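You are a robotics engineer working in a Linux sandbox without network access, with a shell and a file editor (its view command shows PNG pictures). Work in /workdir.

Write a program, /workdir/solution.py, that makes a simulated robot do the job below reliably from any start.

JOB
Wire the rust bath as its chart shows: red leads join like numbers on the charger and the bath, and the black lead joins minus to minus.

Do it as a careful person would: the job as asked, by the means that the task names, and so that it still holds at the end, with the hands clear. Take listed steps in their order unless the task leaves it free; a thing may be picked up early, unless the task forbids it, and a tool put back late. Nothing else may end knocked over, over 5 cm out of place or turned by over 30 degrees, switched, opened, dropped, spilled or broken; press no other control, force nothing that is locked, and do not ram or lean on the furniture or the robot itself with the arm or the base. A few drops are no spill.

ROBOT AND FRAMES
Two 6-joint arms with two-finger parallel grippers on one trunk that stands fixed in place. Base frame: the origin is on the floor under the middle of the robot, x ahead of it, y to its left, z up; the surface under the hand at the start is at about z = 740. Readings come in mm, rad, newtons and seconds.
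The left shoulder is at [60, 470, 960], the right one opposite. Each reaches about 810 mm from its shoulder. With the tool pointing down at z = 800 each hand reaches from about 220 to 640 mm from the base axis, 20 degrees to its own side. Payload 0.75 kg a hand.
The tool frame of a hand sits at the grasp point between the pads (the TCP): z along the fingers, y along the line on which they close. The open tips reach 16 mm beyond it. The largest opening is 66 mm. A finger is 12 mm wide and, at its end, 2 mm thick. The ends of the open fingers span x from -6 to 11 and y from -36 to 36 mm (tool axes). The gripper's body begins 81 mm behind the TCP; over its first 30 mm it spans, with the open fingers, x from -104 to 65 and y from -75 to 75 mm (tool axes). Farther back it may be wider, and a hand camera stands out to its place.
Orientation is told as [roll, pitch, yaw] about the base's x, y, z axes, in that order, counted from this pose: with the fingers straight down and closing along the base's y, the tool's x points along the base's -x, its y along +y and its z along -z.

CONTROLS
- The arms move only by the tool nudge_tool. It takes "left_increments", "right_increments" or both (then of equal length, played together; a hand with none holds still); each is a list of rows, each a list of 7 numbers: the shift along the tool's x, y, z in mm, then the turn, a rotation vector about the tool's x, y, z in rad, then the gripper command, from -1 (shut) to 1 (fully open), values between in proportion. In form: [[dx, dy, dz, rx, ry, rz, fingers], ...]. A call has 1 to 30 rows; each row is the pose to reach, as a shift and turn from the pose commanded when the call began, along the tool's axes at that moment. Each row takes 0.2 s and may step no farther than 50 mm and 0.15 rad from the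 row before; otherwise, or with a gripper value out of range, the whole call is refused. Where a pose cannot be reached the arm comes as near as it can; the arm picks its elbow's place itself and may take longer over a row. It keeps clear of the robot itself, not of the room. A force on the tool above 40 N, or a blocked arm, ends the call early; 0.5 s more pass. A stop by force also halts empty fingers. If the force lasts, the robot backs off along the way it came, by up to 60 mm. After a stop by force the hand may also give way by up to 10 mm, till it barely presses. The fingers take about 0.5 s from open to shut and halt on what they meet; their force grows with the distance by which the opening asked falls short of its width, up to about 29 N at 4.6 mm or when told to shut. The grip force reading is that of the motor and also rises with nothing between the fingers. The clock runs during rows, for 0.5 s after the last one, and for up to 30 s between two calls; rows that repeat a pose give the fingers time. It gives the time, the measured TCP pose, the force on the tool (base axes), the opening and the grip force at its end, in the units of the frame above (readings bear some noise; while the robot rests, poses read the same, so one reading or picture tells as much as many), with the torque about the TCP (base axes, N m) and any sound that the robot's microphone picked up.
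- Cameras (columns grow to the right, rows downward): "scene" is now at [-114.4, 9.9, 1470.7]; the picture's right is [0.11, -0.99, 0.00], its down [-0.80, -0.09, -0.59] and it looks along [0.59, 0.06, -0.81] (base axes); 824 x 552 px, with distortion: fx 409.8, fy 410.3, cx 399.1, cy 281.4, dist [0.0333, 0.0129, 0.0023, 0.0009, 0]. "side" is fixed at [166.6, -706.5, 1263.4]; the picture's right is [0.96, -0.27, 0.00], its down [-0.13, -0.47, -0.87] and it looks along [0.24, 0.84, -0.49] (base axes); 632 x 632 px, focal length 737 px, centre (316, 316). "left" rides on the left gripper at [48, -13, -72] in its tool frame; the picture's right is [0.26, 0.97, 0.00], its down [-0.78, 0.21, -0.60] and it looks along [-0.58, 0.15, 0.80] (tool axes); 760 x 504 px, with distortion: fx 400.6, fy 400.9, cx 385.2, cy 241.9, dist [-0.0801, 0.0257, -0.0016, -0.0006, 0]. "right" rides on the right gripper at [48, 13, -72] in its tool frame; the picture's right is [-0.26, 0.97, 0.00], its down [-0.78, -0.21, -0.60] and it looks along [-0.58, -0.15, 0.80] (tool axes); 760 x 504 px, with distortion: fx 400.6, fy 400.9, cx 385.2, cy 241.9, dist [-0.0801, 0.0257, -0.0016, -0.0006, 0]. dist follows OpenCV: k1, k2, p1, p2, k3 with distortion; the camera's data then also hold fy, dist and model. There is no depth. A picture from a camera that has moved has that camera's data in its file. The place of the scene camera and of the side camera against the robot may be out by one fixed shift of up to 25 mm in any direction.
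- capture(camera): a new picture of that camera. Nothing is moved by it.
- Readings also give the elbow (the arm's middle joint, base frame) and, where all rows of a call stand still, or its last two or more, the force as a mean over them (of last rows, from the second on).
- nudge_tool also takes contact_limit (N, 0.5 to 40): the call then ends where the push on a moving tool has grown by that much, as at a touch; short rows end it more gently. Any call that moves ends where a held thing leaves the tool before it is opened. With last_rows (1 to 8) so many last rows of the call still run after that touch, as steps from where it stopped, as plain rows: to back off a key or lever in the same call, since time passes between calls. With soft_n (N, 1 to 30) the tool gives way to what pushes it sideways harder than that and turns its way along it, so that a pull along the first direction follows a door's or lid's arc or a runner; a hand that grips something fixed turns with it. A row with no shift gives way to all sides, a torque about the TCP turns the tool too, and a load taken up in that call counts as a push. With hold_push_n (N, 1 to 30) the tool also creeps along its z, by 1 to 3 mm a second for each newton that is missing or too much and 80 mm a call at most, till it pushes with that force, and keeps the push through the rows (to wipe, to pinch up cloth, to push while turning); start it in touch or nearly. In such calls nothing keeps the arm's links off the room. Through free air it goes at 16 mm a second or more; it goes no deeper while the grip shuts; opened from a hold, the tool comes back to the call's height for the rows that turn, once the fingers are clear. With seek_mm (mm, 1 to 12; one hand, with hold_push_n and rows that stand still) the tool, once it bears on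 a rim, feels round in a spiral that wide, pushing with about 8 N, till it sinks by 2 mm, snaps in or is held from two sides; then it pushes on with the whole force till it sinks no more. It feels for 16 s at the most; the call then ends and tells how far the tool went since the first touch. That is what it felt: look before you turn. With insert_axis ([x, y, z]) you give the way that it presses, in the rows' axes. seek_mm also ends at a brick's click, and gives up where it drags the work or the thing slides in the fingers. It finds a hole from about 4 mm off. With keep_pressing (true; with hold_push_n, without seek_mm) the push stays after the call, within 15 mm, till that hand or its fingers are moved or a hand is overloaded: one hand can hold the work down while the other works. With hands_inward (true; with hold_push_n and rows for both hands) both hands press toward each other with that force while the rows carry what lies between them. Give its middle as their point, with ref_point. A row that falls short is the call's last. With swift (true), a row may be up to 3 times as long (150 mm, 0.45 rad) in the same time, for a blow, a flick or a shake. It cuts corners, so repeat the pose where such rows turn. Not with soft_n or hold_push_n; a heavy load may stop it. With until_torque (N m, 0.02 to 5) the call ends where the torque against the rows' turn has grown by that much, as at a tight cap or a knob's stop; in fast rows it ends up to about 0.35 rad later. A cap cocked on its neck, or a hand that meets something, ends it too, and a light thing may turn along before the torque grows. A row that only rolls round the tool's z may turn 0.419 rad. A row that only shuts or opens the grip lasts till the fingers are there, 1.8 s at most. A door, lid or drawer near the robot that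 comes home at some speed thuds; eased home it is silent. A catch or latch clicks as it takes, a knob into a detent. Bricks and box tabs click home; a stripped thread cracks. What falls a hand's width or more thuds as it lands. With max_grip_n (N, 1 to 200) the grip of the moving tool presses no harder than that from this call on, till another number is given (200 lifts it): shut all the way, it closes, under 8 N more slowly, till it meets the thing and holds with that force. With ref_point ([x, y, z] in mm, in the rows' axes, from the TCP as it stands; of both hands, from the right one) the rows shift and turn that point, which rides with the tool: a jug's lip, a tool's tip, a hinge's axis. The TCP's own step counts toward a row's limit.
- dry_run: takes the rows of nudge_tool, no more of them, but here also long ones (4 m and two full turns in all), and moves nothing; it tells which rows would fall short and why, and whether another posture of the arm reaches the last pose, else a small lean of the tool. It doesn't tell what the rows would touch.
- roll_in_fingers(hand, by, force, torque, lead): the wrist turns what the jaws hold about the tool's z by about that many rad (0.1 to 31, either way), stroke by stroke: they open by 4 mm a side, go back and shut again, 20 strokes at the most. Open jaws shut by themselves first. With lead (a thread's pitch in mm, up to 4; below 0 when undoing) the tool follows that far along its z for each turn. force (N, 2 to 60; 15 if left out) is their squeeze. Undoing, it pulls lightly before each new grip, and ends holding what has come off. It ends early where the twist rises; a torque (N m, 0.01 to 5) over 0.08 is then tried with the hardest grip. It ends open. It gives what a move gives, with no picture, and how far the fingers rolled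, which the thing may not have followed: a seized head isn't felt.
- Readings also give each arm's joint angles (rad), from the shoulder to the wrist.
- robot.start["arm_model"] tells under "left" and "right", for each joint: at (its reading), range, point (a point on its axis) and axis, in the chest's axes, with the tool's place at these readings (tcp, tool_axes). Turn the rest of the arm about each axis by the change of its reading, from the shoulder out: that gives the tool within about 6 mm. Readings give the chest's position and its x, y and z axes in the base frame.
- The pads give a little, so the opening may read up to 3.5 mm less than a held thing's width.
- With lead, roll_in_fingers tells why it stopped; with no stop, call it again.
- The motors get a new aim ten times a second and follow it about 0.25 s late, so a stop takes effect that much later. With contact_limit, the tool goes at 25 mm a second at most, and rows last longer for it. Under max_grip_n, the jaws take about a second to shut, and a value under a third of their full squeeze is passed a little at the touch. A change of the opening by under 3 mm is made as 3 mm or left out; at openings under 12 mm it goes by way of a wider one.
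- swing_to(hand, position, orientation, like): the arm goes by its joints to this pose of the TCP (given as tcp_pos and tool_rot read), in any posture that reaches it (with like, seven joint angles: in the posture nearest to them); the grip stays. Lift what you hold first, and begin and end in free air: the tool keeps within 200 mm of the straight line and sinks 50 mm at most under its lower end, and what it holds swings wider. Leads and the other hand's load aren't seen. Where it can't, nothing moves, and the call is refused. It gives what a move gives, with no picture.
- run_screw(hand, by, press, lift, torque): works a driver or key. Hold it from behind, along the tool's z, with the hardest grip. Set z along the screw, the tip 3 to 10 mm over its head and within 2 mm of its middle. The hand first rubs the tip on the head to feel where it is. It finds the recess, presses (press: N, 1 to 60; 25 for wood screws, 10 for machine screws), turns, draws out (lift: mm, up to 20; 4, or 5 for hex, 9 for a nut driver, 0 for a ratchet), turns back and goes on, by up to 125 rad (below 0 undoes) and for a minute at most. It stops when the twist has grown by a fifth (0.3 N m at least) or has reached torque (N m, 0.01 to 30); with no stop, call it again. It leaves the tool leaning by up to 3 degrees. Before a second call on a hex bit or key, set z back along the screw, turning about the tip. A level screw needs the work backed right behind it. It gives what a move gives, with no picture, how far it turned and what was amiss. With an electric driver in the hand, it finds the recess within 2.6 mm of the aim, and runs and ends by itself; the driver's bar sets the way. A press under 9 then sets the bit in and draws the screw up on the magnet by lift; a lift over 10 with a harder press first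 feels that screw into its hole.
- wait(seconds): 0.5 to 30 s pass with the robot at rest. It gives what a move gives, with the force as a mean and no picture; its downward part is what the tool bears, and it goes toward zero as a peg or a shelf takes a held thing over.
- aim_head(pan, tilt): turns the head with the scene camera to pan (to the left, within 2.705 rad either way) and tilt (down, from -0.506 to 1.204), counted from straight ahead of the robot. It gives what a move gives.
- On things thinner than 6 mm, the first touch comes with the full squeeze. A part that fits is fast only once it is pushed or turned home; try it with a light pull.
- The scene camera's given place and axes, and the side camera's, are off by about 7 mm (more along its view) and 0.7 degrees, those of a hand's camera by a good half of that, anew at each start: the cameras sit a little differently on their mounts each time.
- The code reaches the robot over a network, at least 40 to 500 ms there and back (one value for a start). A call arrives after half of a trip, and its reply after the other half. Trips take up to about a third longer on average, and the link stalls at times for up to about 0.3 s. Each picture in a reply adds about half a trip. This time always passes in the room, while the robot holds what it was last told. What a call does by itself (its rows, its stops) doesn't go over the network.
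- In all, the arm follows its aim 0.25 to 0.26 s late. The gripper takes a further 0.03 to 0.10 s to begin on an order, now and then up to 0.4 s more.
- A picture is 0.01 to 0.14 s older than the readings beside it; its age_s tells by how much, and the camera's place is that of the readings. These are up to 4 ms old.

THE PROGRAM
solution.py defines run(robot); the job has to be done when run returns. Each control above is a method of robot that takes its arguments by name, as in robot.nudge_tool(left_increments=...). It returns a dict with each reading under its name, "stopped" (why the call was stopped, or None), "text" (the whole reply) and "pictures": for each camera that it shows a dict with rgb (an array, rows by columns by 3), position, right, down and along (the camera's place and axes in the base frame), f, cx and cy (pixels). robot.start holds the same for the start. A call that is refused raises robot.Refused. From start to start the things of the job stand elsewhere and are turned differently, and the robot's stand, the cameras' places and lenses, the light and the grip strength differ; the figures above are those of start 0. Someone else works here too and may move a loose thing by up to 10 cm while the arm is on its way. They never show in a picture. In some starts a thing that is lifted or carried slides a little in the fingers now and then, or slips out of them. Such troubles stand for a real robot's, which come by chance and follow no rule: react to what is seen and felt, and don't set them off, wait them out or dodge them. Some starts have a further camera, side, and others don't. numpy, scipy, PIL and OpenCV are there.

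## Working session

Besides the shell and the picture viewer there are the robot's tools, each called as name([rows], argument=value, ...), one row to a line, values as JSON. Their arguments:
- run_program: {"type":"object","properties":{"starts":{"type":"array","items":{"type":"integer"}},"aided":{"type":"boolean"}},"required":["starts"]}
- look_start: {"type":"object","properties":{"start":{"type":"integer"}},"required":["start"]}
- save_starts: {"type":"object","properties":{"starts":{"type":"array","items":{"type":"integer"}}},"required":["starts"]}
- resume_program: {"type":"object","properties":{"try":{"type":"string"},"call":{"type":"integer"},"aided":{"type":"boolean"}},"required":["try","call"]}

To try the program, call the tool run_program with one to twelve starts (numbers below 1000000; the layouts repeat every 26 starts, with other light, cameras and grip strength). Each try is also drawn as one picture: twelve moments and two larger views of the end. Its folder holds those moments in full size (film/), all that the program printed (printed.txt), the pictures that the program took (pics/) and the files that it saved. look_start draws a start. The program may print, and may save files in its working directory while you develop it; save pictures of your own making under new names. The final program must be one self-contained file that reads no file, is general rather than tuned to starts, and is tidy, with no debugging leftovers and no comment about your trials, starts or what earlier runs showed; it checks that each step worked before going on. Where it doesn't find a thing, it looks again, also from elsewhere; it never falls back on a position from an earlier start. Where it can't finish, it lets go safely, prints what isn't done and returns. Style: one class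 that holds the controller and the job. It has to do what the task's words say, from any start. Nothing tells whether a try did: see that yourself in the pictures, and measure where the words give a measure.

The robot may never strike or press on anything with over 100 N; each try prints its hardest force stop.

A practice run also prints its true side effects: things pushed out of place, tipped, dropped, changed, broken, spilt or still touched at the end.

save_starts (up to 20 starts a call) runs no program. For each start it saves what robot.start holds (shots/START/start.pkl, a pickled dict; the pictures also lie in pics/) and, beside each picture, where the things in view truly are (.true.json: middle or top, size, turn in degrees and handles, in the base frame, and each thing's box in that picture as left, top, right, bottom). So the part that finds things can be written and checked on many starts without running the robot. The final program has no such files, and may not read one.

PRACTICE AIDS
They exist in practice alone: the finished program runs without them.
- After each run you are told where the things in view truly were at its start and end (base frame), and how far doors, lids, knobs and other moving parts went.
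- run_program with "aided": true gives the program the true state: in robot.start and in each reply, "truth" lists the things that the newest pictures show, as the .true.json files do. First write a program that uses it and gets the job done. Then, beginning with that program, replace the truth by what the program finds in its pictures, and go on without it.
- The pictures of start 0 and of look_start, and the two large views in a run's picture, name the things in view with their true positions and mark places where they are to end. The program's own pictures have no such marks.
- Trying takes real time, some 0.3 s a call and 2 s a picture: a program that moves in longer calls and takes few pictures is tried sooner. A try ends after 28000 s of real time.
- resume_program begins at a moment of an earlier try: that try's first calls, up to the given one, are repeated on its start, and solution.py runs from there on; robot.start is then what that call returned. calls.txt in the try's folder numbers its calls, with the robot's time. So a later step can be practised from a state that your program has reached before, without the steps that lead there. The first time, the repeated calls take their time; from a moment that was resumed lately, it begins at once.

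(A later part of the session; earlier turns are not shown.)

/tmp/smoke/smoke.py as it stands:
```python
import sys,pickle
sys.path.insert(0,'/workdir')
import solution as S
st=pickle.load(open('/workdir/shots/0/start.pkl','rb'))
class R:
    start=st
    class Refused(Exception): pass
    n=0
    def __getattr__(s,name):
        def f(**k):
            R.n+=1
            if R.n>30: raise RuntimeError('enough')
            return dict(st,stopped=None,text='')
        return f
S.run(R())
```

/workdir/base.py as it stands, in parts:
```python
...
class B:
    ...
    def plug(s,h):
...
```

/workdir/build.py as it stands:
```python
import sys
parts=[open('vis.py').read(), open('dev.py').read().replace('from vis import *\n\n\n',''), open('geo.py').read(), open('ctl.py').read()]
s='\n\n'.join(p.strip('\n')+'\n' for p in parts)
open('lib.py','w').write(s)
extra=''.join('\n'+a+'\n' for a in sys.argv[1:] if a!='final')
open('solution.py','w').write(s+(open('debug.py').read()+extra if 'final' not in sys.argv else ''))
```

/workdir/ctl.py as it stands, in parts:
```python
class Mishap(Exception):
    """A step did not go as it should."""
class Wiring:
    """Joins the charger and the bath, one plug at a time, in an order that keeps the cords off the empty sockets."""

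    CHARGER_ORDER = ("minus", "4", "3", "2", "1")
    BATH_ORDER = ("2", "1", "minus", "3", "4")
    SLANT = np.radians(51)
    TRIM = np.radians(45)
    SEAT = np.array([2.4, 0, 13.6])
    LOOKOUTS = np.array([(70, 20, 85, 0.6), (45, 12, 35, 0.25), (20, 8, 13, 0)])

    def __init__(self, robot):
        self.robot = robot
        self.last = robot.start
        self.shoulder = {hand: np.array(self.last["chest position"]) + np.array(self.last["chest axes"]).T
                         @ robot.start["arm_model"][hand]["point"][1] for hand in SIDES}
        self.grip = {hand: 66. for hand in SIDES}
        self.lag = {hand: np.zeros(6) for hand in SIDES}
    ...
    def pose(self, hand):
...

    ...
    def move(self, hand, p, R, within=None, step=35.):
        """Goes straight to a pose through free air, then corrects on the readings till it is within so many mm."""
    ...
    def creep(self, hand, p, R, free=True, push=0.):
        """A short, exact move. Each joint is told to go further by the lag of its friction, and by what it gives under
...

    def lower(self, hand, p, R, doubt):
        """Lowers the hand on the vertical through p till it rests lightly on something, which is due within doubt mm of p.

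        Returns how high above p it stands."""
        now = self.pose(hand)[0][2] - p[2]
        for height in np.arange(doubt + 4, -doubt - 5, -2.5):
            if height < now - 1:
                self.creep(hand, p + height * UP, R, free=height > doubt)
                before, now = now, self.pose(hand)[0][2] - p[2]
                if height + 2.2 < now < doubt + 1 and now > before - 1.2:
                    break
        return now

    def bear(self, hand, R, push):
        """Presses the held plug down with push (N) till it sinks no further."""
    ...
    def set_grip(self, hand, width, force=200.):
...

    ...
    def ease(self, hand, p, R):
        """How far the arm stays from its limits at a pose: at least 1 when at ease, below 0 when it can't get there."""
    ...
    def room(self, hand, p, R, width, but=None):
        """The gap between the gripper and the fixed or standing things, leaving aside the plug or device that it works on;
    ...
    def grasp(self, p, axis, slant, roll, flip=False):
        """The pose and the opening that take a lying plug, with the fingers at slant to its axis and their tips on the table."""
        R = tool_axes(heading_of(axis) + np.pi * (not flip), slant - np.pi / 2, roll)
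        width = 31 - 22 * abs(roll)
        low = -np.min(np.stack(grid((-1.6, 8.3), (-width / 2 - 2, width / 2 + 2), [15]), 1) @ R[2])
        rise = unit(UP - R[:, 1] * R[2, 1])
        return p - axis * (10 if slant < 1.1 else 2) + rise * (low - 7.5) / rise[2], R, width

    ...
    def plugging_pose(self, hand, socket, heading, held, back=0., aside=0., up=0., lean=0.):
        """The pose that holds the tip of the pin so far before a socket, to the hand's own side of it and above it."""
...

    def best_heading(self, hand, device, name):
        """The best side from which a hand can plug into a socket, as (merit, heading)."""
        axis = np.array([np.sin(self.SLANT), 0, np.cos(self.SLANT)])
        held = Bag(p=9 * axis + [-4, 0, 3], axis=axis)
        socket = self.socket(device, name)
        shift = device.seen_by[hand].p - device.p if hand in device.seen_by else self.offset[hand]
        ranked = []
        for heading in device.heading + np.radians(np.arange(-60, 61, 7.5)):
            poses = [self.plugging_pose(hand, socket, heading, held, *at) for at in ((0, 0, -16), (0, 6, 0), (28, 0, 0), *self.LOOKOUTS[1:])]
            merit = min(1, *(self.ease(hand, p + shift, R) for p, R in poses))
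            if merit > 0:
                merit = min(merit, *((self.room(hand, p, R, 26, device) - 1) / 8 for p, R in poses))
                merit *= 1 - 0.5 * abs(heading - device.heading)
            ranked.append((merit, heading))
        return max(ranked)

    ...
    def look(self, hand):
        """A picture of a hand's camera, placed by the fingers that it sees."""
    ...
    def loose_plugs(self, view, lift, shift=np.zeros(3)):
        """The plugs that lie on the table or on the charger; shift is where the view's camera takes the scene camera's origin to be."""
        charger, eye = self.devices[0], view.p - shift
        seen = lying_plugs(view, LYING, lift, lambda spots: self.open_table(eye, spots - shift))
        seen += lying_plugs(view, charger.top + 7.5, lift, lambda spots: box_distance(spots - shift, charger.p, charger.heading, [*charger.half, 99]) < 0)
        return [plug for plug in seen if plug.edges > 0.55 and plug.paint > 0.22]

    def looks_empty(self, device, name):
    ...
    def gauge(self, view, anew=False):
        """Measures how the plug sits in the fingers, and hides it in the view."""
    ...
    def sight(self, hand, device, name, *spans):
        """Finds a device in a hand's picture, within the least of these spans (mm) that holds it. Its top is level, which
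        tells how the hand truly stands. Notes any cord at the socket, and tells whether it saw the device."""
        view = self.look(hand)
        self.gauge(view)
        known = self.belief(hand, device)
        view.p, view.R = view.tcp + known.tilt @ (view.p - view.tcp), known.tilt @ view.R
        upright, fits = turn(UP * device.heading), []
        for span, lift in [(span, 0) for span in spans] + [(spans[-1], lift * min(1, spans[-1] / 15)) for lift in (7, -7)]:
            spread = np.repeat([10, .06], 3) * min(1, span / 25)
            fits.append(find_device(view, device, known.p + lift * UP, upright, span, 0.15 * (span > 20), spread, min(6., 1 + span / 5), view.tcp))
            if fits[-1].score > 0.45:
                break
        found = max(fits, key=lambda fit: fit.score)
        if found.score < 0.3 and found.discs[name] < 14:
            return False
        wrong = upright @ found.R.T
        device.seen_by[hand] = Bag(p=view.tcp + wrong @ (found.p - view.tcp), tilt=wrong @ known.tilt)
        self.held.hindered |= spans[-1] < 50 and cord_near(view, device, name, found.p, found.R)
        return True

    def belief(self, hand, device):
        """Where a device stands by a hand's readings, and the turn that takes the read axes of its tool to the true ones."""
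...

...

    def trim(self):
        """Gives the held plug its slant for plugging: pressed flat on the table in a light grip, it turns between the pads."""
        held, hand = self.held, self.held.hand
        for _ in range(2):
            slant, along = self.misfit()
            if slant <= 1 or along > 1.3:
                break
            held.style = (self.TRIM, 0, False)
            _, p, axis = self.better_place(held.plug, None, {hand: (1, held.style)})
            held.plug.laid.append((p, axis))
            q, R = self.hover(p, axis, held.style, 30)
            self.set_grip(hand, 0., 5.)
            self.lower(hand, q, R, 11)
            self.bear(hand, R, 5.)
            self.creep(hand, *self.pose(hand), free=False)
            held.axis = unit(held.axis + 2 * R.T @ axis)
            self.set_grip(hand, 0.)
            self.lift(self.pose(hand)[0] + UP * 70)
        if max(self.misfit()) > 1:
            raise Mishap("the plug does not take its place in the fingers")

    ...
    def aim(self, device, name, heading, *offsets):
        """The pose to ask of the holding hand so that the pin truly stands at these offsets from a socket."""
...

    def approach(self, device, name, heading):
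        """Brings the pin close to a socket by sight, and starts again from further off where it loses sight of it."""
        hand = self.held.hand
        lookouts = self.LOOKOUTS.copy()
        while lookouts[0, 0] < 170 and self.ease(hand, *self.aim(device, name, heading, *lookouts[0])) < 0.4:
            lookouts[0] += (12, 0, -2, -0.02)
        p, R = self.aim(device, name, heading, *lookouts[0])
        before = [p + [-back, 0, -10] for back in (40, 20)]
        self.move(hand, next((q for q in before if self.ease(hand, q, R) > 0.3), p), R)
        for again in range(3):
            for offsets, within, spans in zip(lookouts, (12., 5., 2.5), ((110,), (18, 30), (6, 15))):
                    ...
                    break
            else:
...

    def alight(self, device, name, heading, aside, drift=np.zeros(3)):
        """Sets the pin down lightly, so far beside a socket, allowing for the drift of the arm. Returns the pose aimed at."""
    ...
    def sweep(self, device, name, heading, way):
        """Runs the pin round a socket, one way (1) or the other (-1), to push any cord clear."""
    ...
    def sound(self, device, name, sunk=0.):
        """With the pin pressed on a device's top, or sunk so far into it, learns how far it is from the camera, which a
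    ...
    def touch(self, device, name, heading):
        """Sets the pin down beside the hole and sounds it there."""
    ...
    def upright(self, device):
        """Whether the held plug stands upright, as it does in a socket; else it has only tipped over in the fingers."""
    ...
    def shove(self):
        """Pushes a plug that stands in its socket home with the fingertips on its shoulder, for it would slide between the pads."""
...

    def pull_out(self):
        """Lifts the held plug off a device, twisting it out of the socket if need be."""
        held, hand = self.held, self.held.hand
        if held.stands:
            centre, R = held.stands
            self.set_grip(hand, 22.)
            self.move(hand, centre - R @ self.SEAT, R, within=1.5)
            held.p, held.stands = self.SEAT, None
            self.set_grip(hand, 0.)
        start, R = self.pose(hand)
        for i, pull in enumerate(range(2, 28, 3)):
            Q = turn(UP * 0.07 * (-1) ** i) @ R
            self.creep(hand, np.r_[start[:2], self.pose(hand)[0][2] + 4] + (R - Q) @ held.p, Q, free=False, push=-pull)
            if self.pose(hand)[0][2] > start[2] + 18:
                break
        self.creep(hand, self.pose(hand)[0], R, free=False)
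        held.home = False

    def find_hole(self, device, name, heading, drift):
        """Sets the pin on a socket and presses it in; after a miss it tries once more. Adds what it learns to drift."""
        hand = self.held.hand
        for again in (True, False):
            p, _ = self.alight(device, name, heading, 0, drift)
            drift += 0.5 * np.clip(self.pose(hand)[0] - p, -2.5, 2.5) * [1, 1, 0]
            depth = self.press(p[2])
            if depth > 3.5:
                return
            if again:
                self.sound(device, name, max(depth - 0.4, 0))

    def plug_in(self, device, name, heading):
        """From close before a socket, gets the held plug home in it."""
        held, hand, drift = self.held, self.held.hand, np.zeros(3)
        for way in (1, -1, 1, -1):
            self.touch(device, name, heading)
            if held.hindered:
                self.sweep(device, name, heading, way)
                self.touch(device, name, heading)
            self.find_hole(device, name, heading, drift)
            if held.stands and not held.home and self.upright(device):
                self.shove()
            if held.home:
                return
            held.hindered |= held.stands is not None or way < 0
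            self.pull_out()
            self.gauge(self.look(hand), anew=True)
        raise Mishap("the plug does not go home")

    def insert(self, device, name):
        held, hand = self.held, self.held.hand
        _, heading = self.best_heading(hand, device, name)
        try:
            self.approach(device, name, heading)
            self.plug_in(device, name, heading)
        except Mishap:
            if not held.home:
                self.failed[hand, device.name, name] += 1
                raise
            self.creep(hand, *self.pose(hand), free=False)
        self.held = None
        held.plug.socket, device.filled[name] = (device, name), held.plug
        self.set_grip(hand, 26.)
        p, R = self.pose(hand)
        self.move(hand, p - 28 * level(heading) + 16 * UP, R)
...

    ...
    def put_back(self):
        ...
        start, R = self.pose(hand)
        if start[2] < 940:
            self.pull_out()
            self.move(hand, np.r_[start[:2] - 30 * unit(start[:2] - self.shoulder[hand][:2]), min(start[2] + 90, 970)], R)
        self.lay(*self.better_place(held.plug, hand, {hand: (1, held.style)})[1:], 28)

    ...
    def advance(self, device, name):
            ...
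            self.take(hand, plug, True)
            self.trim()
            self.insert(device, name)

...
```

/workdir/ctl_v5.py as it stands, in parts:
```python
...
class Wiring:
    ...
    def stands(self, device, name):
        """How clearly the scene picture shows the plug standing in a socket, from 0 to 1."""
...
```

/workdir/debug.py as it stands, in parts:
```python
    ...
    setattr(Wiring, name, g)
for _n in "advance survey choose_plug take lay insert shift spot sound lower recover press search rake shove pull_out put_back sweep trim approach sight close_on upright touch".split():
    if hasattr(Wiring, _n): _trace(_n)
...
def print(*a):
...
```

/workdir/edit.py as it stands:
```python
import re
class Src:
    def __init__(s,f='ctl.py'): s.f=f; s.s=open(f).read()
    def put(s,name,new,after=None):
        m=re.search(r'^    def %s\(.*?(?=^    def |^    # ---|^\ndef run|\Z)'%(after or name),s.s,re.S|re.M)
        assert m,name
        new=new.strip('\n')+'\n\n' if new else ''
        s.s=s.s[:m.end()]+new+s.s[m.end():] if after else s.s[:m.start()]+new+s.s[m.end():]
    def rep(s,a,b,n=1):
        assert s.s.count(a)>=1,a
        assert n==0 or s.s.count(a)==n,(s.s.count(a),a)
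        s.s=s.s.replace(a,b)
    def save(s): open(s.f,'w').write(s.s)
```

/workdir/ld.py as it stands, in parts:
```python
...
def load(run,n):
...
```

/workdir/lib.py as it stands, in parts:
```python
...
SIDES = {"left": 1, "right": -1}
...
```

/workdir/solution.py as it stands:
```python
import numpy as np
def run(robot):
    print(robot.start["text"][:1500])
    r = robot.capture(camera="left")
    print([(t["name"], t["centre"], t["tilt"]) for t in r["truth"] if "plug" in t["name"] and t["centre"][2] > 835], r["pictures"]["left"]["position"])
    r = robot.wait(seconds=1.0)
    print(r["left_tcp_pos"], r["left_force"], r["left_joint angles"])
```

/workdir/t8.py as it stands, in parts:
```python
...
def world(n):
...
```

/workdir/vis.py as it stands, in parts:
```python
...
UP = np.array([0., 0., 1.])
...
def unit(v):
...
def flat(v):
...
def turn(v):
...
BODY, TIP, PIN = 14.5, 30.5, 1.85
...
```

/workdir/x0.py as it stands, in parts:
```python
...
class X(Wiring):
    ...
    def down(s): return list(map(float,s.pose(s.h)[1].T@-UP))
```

View /workdir/v/a.png

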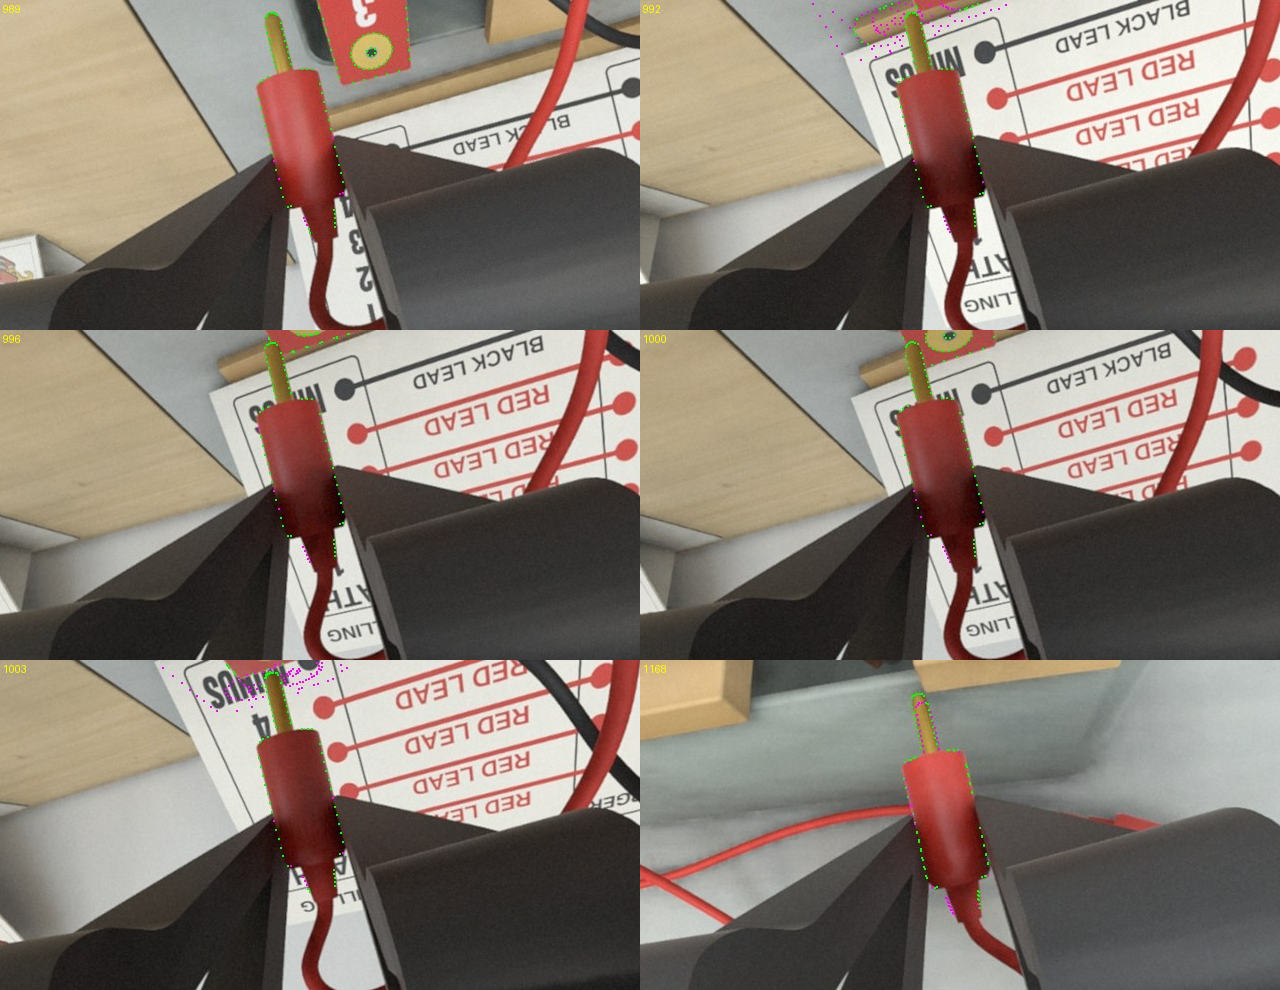

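```bash
cd /workdir && cat > ed9.py <<'E'
from edit import Src
s=Src('ctl.py')
s.rep('''    TRIM = np.radians(45)
''','''    TRIM = np.radians(45)
    GRAZING = np.radians(58)
''')
s.put('lower','''    def lower(self, hand, p, R, doubt):
        """Lowers the hand on the vertical through p till it rests lightly on something, which is due within doubt mm of p.

        Returns how high above p it stands."""
        now = self.pose(hand)[0][2] - p[2]
        for height in np.arange(doubt + 4, -doubt - 5, -2.5):
            if height < now - 1:
                self.creep(hand, p + height * UP, R, free=height > doubt)
                before, now = now, self.pose(hand)[0][2] - p[2]
                if now > max(height + 2.2, before - 1.2) and (now < doubt + 1 or self.last[hand + "_force"][2] > 12):
                    break
        return now
''')
s.rep("(10 if slant < 1.1 else 2)","(10 if slant < 1.1 else 1)")
s.put('best_heading','''    def heading_merit(self, hand, device, name, heading):
        """How well a hand can plug into a socket while it faces heading: up to 1, and below 0 if it can't."""
        held = self.held or Bag(p=np.array([4., 0, 12]), axis=np.array([np.sin(self.GRAZING), 0, np.cos(self.GRAZING)]))
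        socket, lean = self.socket(device, name), self.excess(held)
        stages = [(0, 0, -16, 0), (0, 6, 0, lean), (28, 0, 0, lean), *(self.LOOKOUTS[1:] + [0, 0, 0, lean])]
        poses = [self.plugging_pose(hand, socket, heading, held, *stage) for stage in stages]
        twisted = [self.plugging_pose(hand, socket, heading + twist, held, 0, 0, -10) for twist in (-0.07, 0.07)]
        known = device.seen_by.get(hand)
        shift = known.wrist if known else self.offset[hand] + 12 * flat(socket - self.shoulder[hand])
        return min(1, *(self.ease(hand, p + shift, R) for p, R in poses + twisted),
                   *((self.room(hand, p, R, 26, device) - 1) / 8 for p, R in poses))

    def best_heading(self, hand, device, name):
        """The best side from which a hand can plug into a socket, as (merit, heading)."""
        merits = {aside: self.heading_merit(hand, device, name, device.heading + aside) for aside in np.radians(np.arange(-67.5, 68, 7.5))}
        return max((min(merit, merit * (1 - 0.4 * abs(aside))), device.heading + aside) for aside, merit in merits.items())
''')
s.rep('''        device.seen_by[hand] = Bag(p=view.tcp + wrong @ (found.p - view.tcp), tilt=wrong @ known.tilt)
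''','''        p, tilt, fingers = view.tcp + wrong @ (found.p - view.tcp), wrong @ known.tilt, self.pose(hand)[1][:, 2]
        device.seen_by[hand] = Bag(p=p, tilt=tilt, wrist=p - device.p + 200 * (tilt @ fingers - fingers))
''')
s.put('misfit','''    def excess(self, held):
        """How much flatter than suits its camera the hand has to be for the held plug to stand upright."""
        return max(np.arctan2(held.axis[0], held.axis[2]) - self.GRAZING, 0)

    def misfit(self):
        """How far the held plug is from its slant, and from its place along its own axis, for plugging; up to 1 will do."""
        slant = np.arctan2(self.held.axis[0], self.held.axis[2])
        along = self.held.p @ [np.sin(self.SLANT), 0, np.cos(self.SLANT)]
        return abs(slant - self.GRAZING) / 0.31, abs(along - 11) / 7
''')
s.rep('''        for _ in range(2):
            slant, along = self.misfit()
            if slant <= 1 or along > 1.3:
                break
''','''        for enough in (0.09, 0.16):
            if self.excess(held) < enough or self.misfit()[1] > 1.3:
                break
''')
s.rep("self.bear(hand, R, 5.)","self.bear(hand, R, 9.)")
s.put('aim','''    def aim(self, device, name, heading, back=0., aside=0., up=0., lean=0.):
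        """The pose to ask of the holding hand so that the pin truly stands at these offsets from a socket."""
        if max(self.misfit()) > 1.4:
            raise Mishap("the plug has turned in the fingers")
        held, known = self.held, self.belief(self.held.hand, device)
        p, R = self.plugging_pose(held.hand, self.socket(device, name) + known.p - device.p, heading, held, back, aside, up, lean + self.excess(held))
        return p, known.tilt.T @ R
''')
s.rep('''        lookouts = self.LOOKOUTS.copy()
''','''        lookouts = self.LOOKOUTS + [2.5 * max((self.held.p + TIP * self.held.axis)[0] - 30, 0), 0, 0, 0]
''')
s.put('press','''    def pivot(self, angle):
        """Steepens the hand by angle about the tip of the pin, which it keeps lightly pressed down."""
        hand, tip = self.held.hand, self.held.p + TIP * self.held.axis
        R, steps = self.pose(hand)[1], int(abs(angle) / 0.07 + 0.7)
        for step in range(steps):
            (p, Q), goal = self.pose(hand), turn(R[:, 1] * angle * (step + 1) / steps) @ R
            self.creep(hand, p + (Q - goal) @ tip, goal, free=False, push=4.)

    def press(self, rim):
        """Pushes the held plug down ever harder from where its pin has come to rest, twisting it to and fro once it is in the
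        hole, and easing off if the hand wanders; rim is the height of the hole's rim. Returns the depth of the pin."""
        held, hand, force = self.held, self.held.hand, 5.
        tip, steep = held.p + TIP * held.axis, self.pose(hand)[1]
        self.pivot(-self.excess(held))
        p, R = self.pose(hand)
        line = at = p + R @ tip
        for side in (1, -1) * 12:
            depth, home = rim - at[2], held.home
            line = at if depth < 5 else line
            Q = turn(UP * 0.07 * side * (depth > 5 and not home)) @ R
            self.creep(hand, np.r_[line[:2], at[2]] - Q @ tip, Q, free=False, push=force)
            at = self.pose(hand)[0] + self.pose(hand)[1] @ tip
            force += 2.5 * (rim - at[2] < depth + 1.5 and not held.home)
            depth = rim - at[2]
            if depth > 8:
                held.stands = (np.r_[line[:2], rim + TIP - 11.5], steep)
            if (home or force > (21 if depth > 3.5 else 10) or np.linalg.norm(self.last[hand + "_force"]) > 34
                    or np.linalg.norm((at - line)[:2]) > 6 or depth > 19):
                break
        self.creep(hand, *self.pose(hand), free=False)
        depth = rim - (self.pose(hand)[0] + self.pose(hand)[1] @ tip)[2]
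        if depth < 6.5:
            held.stands = None
        return depth
''')
s.put('upright','')
s.put('pull_out','''    def pull_out(self):
        """Lifts the held plug off a device, twisting it out of the socket if need be. Tells whether it came; if it sticks,
        the hand only lifts the device a little, and sinks again as it eases off."""
        held, hand = self.held, self.held.hand
        if held.stands:
            centre, R = held.stands
            self.set_grip(hand, 22.)
            self.move(hand, centre - R @ self.SEAT, R, within=1.5)
            held.p = self.SEAT
            self.set_grip(hand, 0.)
        start, R = self.pose(hand)
        for i, pull in enumerate(range(2, 28, 3)):
            Q = turn(UP * 0.07 * (-1) ** i) @ R
            self.creep(hand, np.r_[start[:2], self.pose(hand)[0][2] + 4] + (R - Q) @ held.p, Q, free=False, push=-pull)
            if self.pose(hand)[0][2] > start[2] + 18:
                break
        self.creep(hand, self.pose(hand)[0], R, free=False)
        if held.stands and self.pose(hand)[0][2] < start[2] + 7:
            return False
        held.stands, held.home = None, False
        return True
''')
s.put('find_hole','''    def find_hole(self, device, name, heading, drift):
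        """Sets the pin on a socket and presses it in; after a miss it tries once more. Adds what it learns to drift."""
        held, hand = self.held, self.held.hand
        for again in (True, False):
            p, R = self.alight(device, name, heading, 0, drift)
            drift += 0.5 * np.clip(self.pose(hand)[0] - p, -2.5, 2.5) * [1, 1, 0]
            depth = self.press((p + R @ (held.p + TIP * held.axis))[2])
            if depth > 3.5 or held.home:
                return
            if again:
                self.pivot(self.excess(held))
                self.sound(device, name, max(depth - 0.4, 0))
''')
s.put('plug_in','''    def plug_in(self, device, name, heading):
        """From close before a socket, gets the held plug home in it."""
        held, hand, drift = self.held, self.held.hand, np.zeros(3)
        for way in (1, -1, 1, -1):
            self.touch(device, name, heading)
            if held.hindered:
                self.sweep(device, name, heading, way)
                self.touch(device, name, heading)
            self.find_hole(device, name, heading, drift)
            if held.stands and not held.home:
                self.shove()
            if held.home:
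                return
            held.hindered |= held.stands is not None or way < 0
            if not self.pull_out():
                return self.shove()
            self.gauge(self.look(hand), anew=True)
        raise Mishap("the plug does not go home")

    def face(self, device, name):
        """Brings the pin close before a socket, and comes again from another side if the arm turns out to be at its limit
        there. Returns the heading."""
        hand = self.held.hand
        for _ in range(3):
            merit, heading = self.best_heading(hand, device, name)
            if merit < -0.3:
                break
            self.approach(device, name, heading)
            if self.heading_merit(hand, device, name, heading) > np.clip(self.best_heading(hand, device, name)[0] - 0.1, 0, 0.15):
                return heading
            self.move(hand, *self.aim(device, name, heading, *self.LOOKOUTS[0]))
        raise Mishap(f"the {hand} hand can't get at the socket")
''')
s.rep('''        _, heading = self.best_heading(hand, device, name)
        try:
            self.approach(device, name, heading)
            self.plug_in''','''        try:
            heading = self.face(device, name)
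            self.plug_in''')
s.rep('''        return [plug for plug in seen if plug.edges > 0.55 and plug.paint > 0.22]
''','''        standing = [self.socket(device, name) + 18 * UP for device in self.devices for name in device.filled]
        return [plug for plug in seen if plug.edges > 0.55 and plug.paint > 0.22
                and all(np.linalg.norm(np.cross(p - eye, unit(plug.p - shift - eye))) > 15 for p in standing)]
''')
s.save()
E
python3 ed9.py && sed -i 's/ upright touch/ touch pivot face/' debug.py && python3 build.py 'LIMIT=7' && python3 chk.py; grep -n "def put" -A16 edit.py; grep -n "def cord_near" -A16 vis.py dev.py
```

```text
4:    def put(s,name,new,after=None):
5-        m=re.search(r'^    def %s\(.*?(?=^    def |^    # ---|^\ndef run|\Z)'%(after or name),s.s,re.S|re.M)
6-        assert m,name
7-        new=new.strip('\n')+'\n\n' if new else ''
8-        s.s=s.s[:m.end()]+new+s.s[m.end():] if after else s.s[:m.start()]+new+s.s[m.end():]
9-    def rep(s,a,b,n=1):
10-        assert s.s.count(a)>=1,a
11-        assert n==0 or s.s.count(a)==n,(s.s.count(a),a)
12-        s.s=s.s.replace(a,b)
13-    def save(s): open(s.f,'w').write(s.s)
dev.py:127:def cord_near(view, model, name, p, R):
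dev.py-128-    """Whether something redder or darker crosses the plain surface round a socket of a device at this pose."""
dev.py-129-    rings = np.vstack([circle(0, 0, radius, 0, 40)[:, :3] for radius in model.plain_rings])
dev.py-130-    px = project(view, p + (model.sockets[name] + rings) @ R.T)
dev.py-131-    px = px[in_sight(view, px)]
dev.py-132-    if len(px) < 10:
dev.py-133-        return False
dev.py-134-    red, dark = sample(view.hue, RED, px), sample(view.hue, DARK, px)
dev.py-135-    return np.sum(red > np.percentile(red, 30) + 45) + np.sum(dark > np.median(dark) + 40) > 7
```

```bash
cd /workdir && python3 - <<'E'
from edit import Src
s=Src('ctl.py')
s.rep('''        for _ in range(3):
            merit, heading = self.best_heading(hand, device, name)
            if merit < -0.3:
''','''        for least in (-0.3, 0, 0):
            merit, heading = self.best_heading(hand, device, name)
            if merit < least:
''')
s.rep('''        if start[2] < 940:
            self.pull_out()
''','''        if start[2] < 940:
            if not self.pull_out():
                return
''')
s.save()
E
python3 build.py 'LIMIT=7'; cat t8.py | head -30
```

```text
from lib import *
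import pickle,json
np.set_printoptions(precision=1,suppress=True,linewidth=200)
def world(n):
    st=pickle.load(open(f"shots/{n}/start.pkl",'rb')); T={}
    import glob
    for f in glob.glob(f'shots/{n}/pics/*.true.json'):
        for t in json.load(open(f))['things']: T[(t['name'],tuple(t['centre']))]=t
    w=Wiring(Bag(start=st)); T=list(T.values())
    import os
    C=pickle.load(open('worlds.pkl','rb')) if os.path.exists('worlds.pkl') else {}
    if n not in C:
        v=make_view(st['pictures']['scene']); F=[find_device(v,d,np.array([520,50,d.top]),np.eye(3),300,0.55,[8,8,.5,.005,.005,.08],8) for d in w.devices]
        t=[t for t in T if 'bath' in t['name']]; P=np.array([t['centre'] for t in T if 'plug' in t['name']])
        ds=np.array([P[np.linalg.norm(P-q.p,axis=1).argmin()]-q.p-3.5*q.axis for q in lying_plugs(v,LYING,.5) if q.edges>.7]); sh=np.r_[t[0]['centre'][:2]-F[1].p[:2],0] if t else np.median(ds,0)*[1,1,0]
        C[n]=[(f.p+sh,heading_of(f.R[:,0]),f.score) for f in F]; pickle.dump(C,open('worlds.pkl','wb'))
    for d,c in zip(w.devices,C[n]): d.p,d.heading,d.score=c
    P=[t for t in T if 'plug' in t['name']]; mid=np.mean([t['centre'][1] for t in P])
    for t in P:
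        a=level(np.radians(t['yaw']+90)); a=a*np.sign(a[1])*np.sign(t['centre'][1]-mid)
        w.plugs.append(Bag(p=np.array([*t['centre'][:2],LYING])-3.5*a,axis=a,colour=RED if 'red' in t['name'] else DARK,seen=True,missed=False,stirred=False,sure=False,mate=None,socket=None,tried=[],laid=[]))
    return w
if __name__=='__main__':
  for n in range(26):
    w=world(n)
    if not w: print(n,'none'); continue
    o='%2d %.1f %.1f'%(n,*[d.score for d in w.devices])
    for p in sorted(w.plugs,key=lambda p:-p.p[0])[:4]:
        gap=min(box_distance(p.p,d.p,d.heading,[*d.half,200]) for d in w.devices)
        a=max(w.best_grasp(h,p,True)[0] for h in SIDES); b=max(w.best_grasp(h,p,False) for h in SIDES)
```

```bash
cd /workdir && cat > t28.py <<'E'
from t8 import *
import time
for n in range(26):
    w=world(n); c,b=w.devices; o='%2d'%n
    for k in w.CHARGER_ORDER:
        if k in('minus','1'):
            o+=' | c%s'%k[0]
            for s in (58,72):
                w.held=Bag(p=np.array([4.,0,12]),axis=np.array([np.sin(np.radians(s)),0,np.cos(np.radians(s))]),plug=w.plugs[0])
                m,h,hand=max((*w.best_heading(h,c,k),h) for h in SIDES); o+=' %s%.1f@%d'%(hand[0],m,np.degrees(h-c.heading))
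        c.filled[k]=w.plugs[0]
    for k in w.BATH_ORDER:
        o+=' | b%s'%k[0]; w.held=None; t=time.time()
        hand=max((*w.best_heading(h,b,k),h) for h in SIDES)[2]; t=time.time()-t
        for s in (52,58,64,72):
            w.held=Bag(p=np.array([4.,0,12]),axis=np.array([np.sin(np.radians(s)),0,np.cos(np.radians(s))]),plug=w.plugs[0])
            m,h=w.best_heading(hand,b,k)
            if k in '13' or s in (58,72): o+=' %s%.1f@%.0f'%(hand[0] if s<59 and (s==52 or k not in '13') else '',m,np.degrees(h-b.heading))
        b.filled[k]=w.plugs[0]
    print(o.replace('0.','.'))
print(t)
E
python3 t28.py
```

```text
 0 | cm l1.0@0 l.9@-7 | c1 l1.0@0 l.6@14 | b2 r1.0@0 1.0@0 | b1 r.4@60 .5@68 .1@60 -1.0@-7 | bm r1.0@0 1.0@0 | b3 r1.0@0 .8@7 .6@53 .6@60 | b4 r1.0@0 .9@-7
 1 | cm l1.0@0 l.3@-14 | c1 l.8@0 l.5@14 | b2 l1.0@0 1.0@0 | b1 l.8@7 .4@-53 .4@-53 -.1@-45 | bm l1.0@0 1.0@0 | b3 r.9@15 .9@7 .5@68 .5@68 | b4 r1.0@0 1.0@0
 2 | cm r.9@7 l.7@-22 | c1 l1.0@0 l1.0@0 | b2 r1.0@0 1.0@0 | b1 r.9@-7 .6@60 .1@45 -.4@-22 | bm r1.0@0 .9@-7 | b3 r.9@-15 .7@-22 .7@45 .6@53 | b4 r.9@-7 .8@-22
 3 | cm l1.0@0 l1.0@0 | c1 l.9@7 l.5@22 | b2 l1.0@0 1.0@0 | b1 l.3@-60 .5@-68 .5@-68 -.1@-68 | bm r1.0@0 1.0@0 | b3 r1.0@0 .9@7 .6@60 .6@60 | b4 r1.0@0 1.0@0
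 4 | cm l.9@-7 l.4@-59 | c1 l1.0@0 l.6@7 | b2 l1.0@0 1.0@0 | b1 l.4@-60 .4@-68 .4@-60 -.1@-60 | bm r1.0@0 1.0@0 | b3 r1.0@0 .9@7 .6@60 .6@60 | b4 r1.0@0 1.0@0
 5 | cm l1.0@0 l1.0@0 | c1 l.9@7 l.5@-67 | b2 r.9@7 1.0@0 | b1 r.3@53 .3@60 .1@60 -1.1@0 | bm r1.0@0 1.0@0 | b3 r1.0@0 .7@-22 .6@53 .6@60 | b4 r1.0@0 1.0@0
 6 | cm l1.0@0 l.9@-7 | c1 l1.0@0 l.9@7 | b2 r1.0@0 1.0@0 | b1 r.4@53 .4@60 .1@60 -1.1@0 | bm r1.0@0 1.0@0 | b3 r1.0@0 .7@-22 .6@53 .6@53 | b4 r1.0@0 .9@-7
 7 | cm l1.0@0 l1.0@0 | c1 l.9@0 l.6@14 | b2 l1.0@0 1.0@0 | b1 l.4@-53 .3@-68 .2@-68 -.1@-68 | bm r.9@7 1.0@0 | b3 r.9@7 .8@7 .6@60 .6@60 | b4 r1.0@0 1.0@0
 8 | cm l1.0@0 l1.0@0 | c1 l1.0@0 l.6@14 | b2 r1.0@0 1.0@0 | b1 r.3@53 .4@60 .1@60 -1.1@0 | bm r1.0@0 1.0@0 | b3 r1.0@0 .7@-22 .6@53 .6@53 | b4 r1.0@0 .9@-7
 9 | cm l1.0@0 l1.0@0 | c1 l1.0@0 l.7@14 | b2 l.9@-7 1.0@0 | b1 l.3@-38 .3@-53 .1@-60 -.2@-53 | bm r1.0@0 1.0@0 | b3 r1.0@0 .7@7 .6@53 .6@53 | b4 r1.0@0 1.0@0
10 | cm l1.0@0 l1.0@0 | c1 l1.0@0 l.7@14 | b2 r1.0@0 1.0@0 | b1 r.7@-7 .5@68 .1@53 -.7@-7 | bm r1.0@0 1.0@0 | b3 r.9@-7 .8@7 .6@53 .6@60 | b4 r1.0@0 .9@-15
11 | cm l1.0@0 l1.0@0 | c1 l1.0@0 l.6@14 | b2 l1.0@0 1.0@0 | b1 r.1@38 .2@53 .0@60 -1.2@0 | bm r1.0@0 1.0@0 | b3 r1.0@0 .7@-22 .6@53 .6@53 | b4 r1.0@0 1.0@0
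12 | cm l1.0@0 l1.0@0 | c1 l1.0@0 l.7@14 | b2 r1.0@0 1.0@0 | b1 r.5@60 .5@68 .1@53 -.7@-7 | bm r1.0@0 1.0@0 | b3 r.9@-7 .7@-22 .6@53 .6@53 | b4 r1.0@0 .9@-15
13 | cm l.9@-7 l.5@-29 | c1 l1.0@0 l.8@7 | b2 r1.0@0 1.0@0 | b1 r.4@68 .4@68 .1@60 -1.0@-7 | bm r1.0@0 1.0@0 | b3 r1.0@0 .9@7 .6@53 .5@60 | b4 r1.0@0 .9@-7
14 | cm l1.0@0 l.9@7 | c1 l.8@14 l.4@-67 | b2 l1.0@0 1.0@0 | b1 l.6@-60 .5@-60 .6@-60 -.1@-45 | bm r1.0@0 1.0@0 | b3 r1.0@0 .9@7 .5@68 .5@68 | b4 r1.0@0 1.0@0
15 | cm l1.0@0 l1.0@0 | c1 l1.0@0 l.6@14 | b2 l1.0@0 1.0@0 | b1 r.3@53 .4@60 .1@60 -1.1@0 | bm r1.0@0 1.0@0 | b3 r1.0@0 .7@-22 .6@53 .6@53 | b4 r1.0@0 .9@-7
16 | cm l1.0@0 l.7@0 | c1 l.8@7 l.5@22 | b2 l1.0@0 1.0@0 | b1 l.6@7 .5@-68 .5@-60 -.2@-60 | bm l.9@-7 1.0@0 | b3 r.8@15 .9@7 .5@60 .6@60 | b4 r1.0@0 1.0@0
17 | cm l1.0@0 l1.0@0 | c1 l.9@7 l.6@14 | b2 l1.0@0 1.0@0 | b1 l.1@-38 .1@-45 -.2@-53 -.1@-53 | bm r.8@15 .9@15 | b3 r.6@15 .7@7 .3@53 .4@45 | b4 r1.0@0 1.0@0
18 | cm l1.0@0 l1.0@0 | c1 l1.0@0 l.7@7 | b2 r1.0@0 1.0@0 | b1 r.3@45 .3@53 .1@53 -1.1@-7 | bm r1.0@0 1.0@0 | b3 r.9@-7 .8@-22 .7@45 .7@45 | b4 r1.0@0 .9@-7
19 | cm l1.0@0 l.9@7 | c1 l.8@14 l.5@-67 | b2 l1.0@0 1.0@0 | b1 l.4@-60 .5@-68 .5@-68 -.1@-53 | bm r1.0@0 1.0@0 | b3 r1.0@0 .9@7 .6@60 .5@68 | b4 r1.0@0 1.0@0
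20 | cm l1.0@0 l.5@-59 | c1 l.8@14 l.6@-59 | b2 l1.0@0 1.0@0 | b1 l.9@7 .4@7 .3@-45 -.1@-45 | bm l1.0@0 1.0@0 | b3 r.9@15 .9@7 .5@68 .5@68 | b4 r1.0@0 1.0@0
21 | cm l1.0@0 l.7@7 | c1 l.7@14 l.3@-67 | b2 l1.0@0 1.0@0 | b1 l.9@7 .4@7 .1@-53 -.3@-30 | bm r1.0@0 1.0@0 | b3 r1.0@0 .9@7 .6@60 .6@60 | b4 r1.0@0 1.0@0
22 | cm l.8@-22 l.7@-37 | c1 l1.0@0 l1.0@0 | b2 r1.0@0 1.0@0 | b1 r.5@60 .5@68 .1@53 -.7@-7 | bm r1.0@0 1.0@0 | b3 r.9@-7 .7@-22 .6@53 .6@53 | b4 r1.0@0 .9@-15
23 | cm l1.0@0 l.9@-14 | c1 l1.0@0 l.9@7 | b2 r1.0@0 1.0@0 | b1 r.2@38 .2@52 .1@52 -1.1@0 | bm r1.0@0 1.0@0 | b3 r.9@-7 .8@-22 .7@45 .7@45 | b4 r1.0@0 .9@-7
24 | cm l1.0@0 l1.0@0 | c1 l1.0@0 l.7@14 | b2 r1.0@0 1.0@0 | b1 r.5@-7 .5@68 .1@53 -.7@-7 | bm r1.0@0 1.0@0 | b3 r.9@-7 .8@7 .6@53 .6@60 | b4 r1.0@0 .9@-15
25 | cm l1.0@0 l.9@7 | c1 l.8@14 l.5@-59 | b2 l1.0@0 1.0@0 | b1 l.4@-53 .4@-53 .4@-53 -.1@-45 | bm l.9@-15 .9@-7 | b3 r.6@15 .6@15 .4@60 .4@53 | b4 r1.0@0 1.0@0
0.22237730026245117
```

```bash
cd /workdir && python3 - <<'E'
from edit import Src
s=Src('ctl.py')
s.rep('''    def trim(self):''','''    def trim(self, device, name):''')
s.rep('''            if self.excess(held) < enough or self.misfit()[1] > 1.3:
''','''            cramped = self.excess(held) > 0.02 and self.best_heading(hand, device, name)[0] < 0.15
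            if self.misfit()[1] > 1.3 or not (cramped or self.excess(held) > enough):
''')
s.rep("            self.trim()\n","            self.trim(device, name)\n")
s.save()
E
cat build.py; cat > x5.py <<'E'

_trim = Wiring.trim
def _poor(self, device, name):
    if round(self.robot.start["left_tcp_pos"][0], 1) in POOR and (device.name == "charger" or name in "24"):
        self.TRIM = np.radians(55); ex = self.excess
        self.excess = lambda held: ex(held) * (ex(held) > 0.3)
        try: _trim(self, device, name)
        finally: del self.excess, self.TRIM
    else: _trim(self, device, name)
Wiring.trim = _poor
E
python3 - <<'E'
import pickle
print([round(pickle.load(open('/workdir/shots/%d/start.pkl'%n,'rb'))['left_tcp_pos'][0],1) for n in (2,4,22,9,6,3)])
E
```

```text
import sys
parts=[open('vis.py').read(), open('dev.py').read().replace('from vis import *\n\n\n',''), open('geo.py').read(), open('ctl.py').read()]
s='\n\n'.join(p.strip('\n')+'\n' for p in parts)
open('lib.py','w').write(s)
extra=''.join('\n'+a+'\n' for a in sys.argv[1:] if a!='final')
open('solution.py','w').write(s+(open('debug.py').read()+extra if 'final' not in sys.argv else ''))
[352.4, 342.9, 329.3, 325.1, 325.6, 348.0]
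```

```bash
cd /workdir && python3 build.py 'LIMIT=6' 'POOR=(352.4,342.9)' && cat x5.py >> solution.py && python3 chk.py; cd /tmp/smoke && python3 smoke.py 2>&1 | tail -3; cd /workdir
```

```text
               ^^^^^^^^^^^^^^^^^^^^^^^^^^^^
RuntimeError: enough
```

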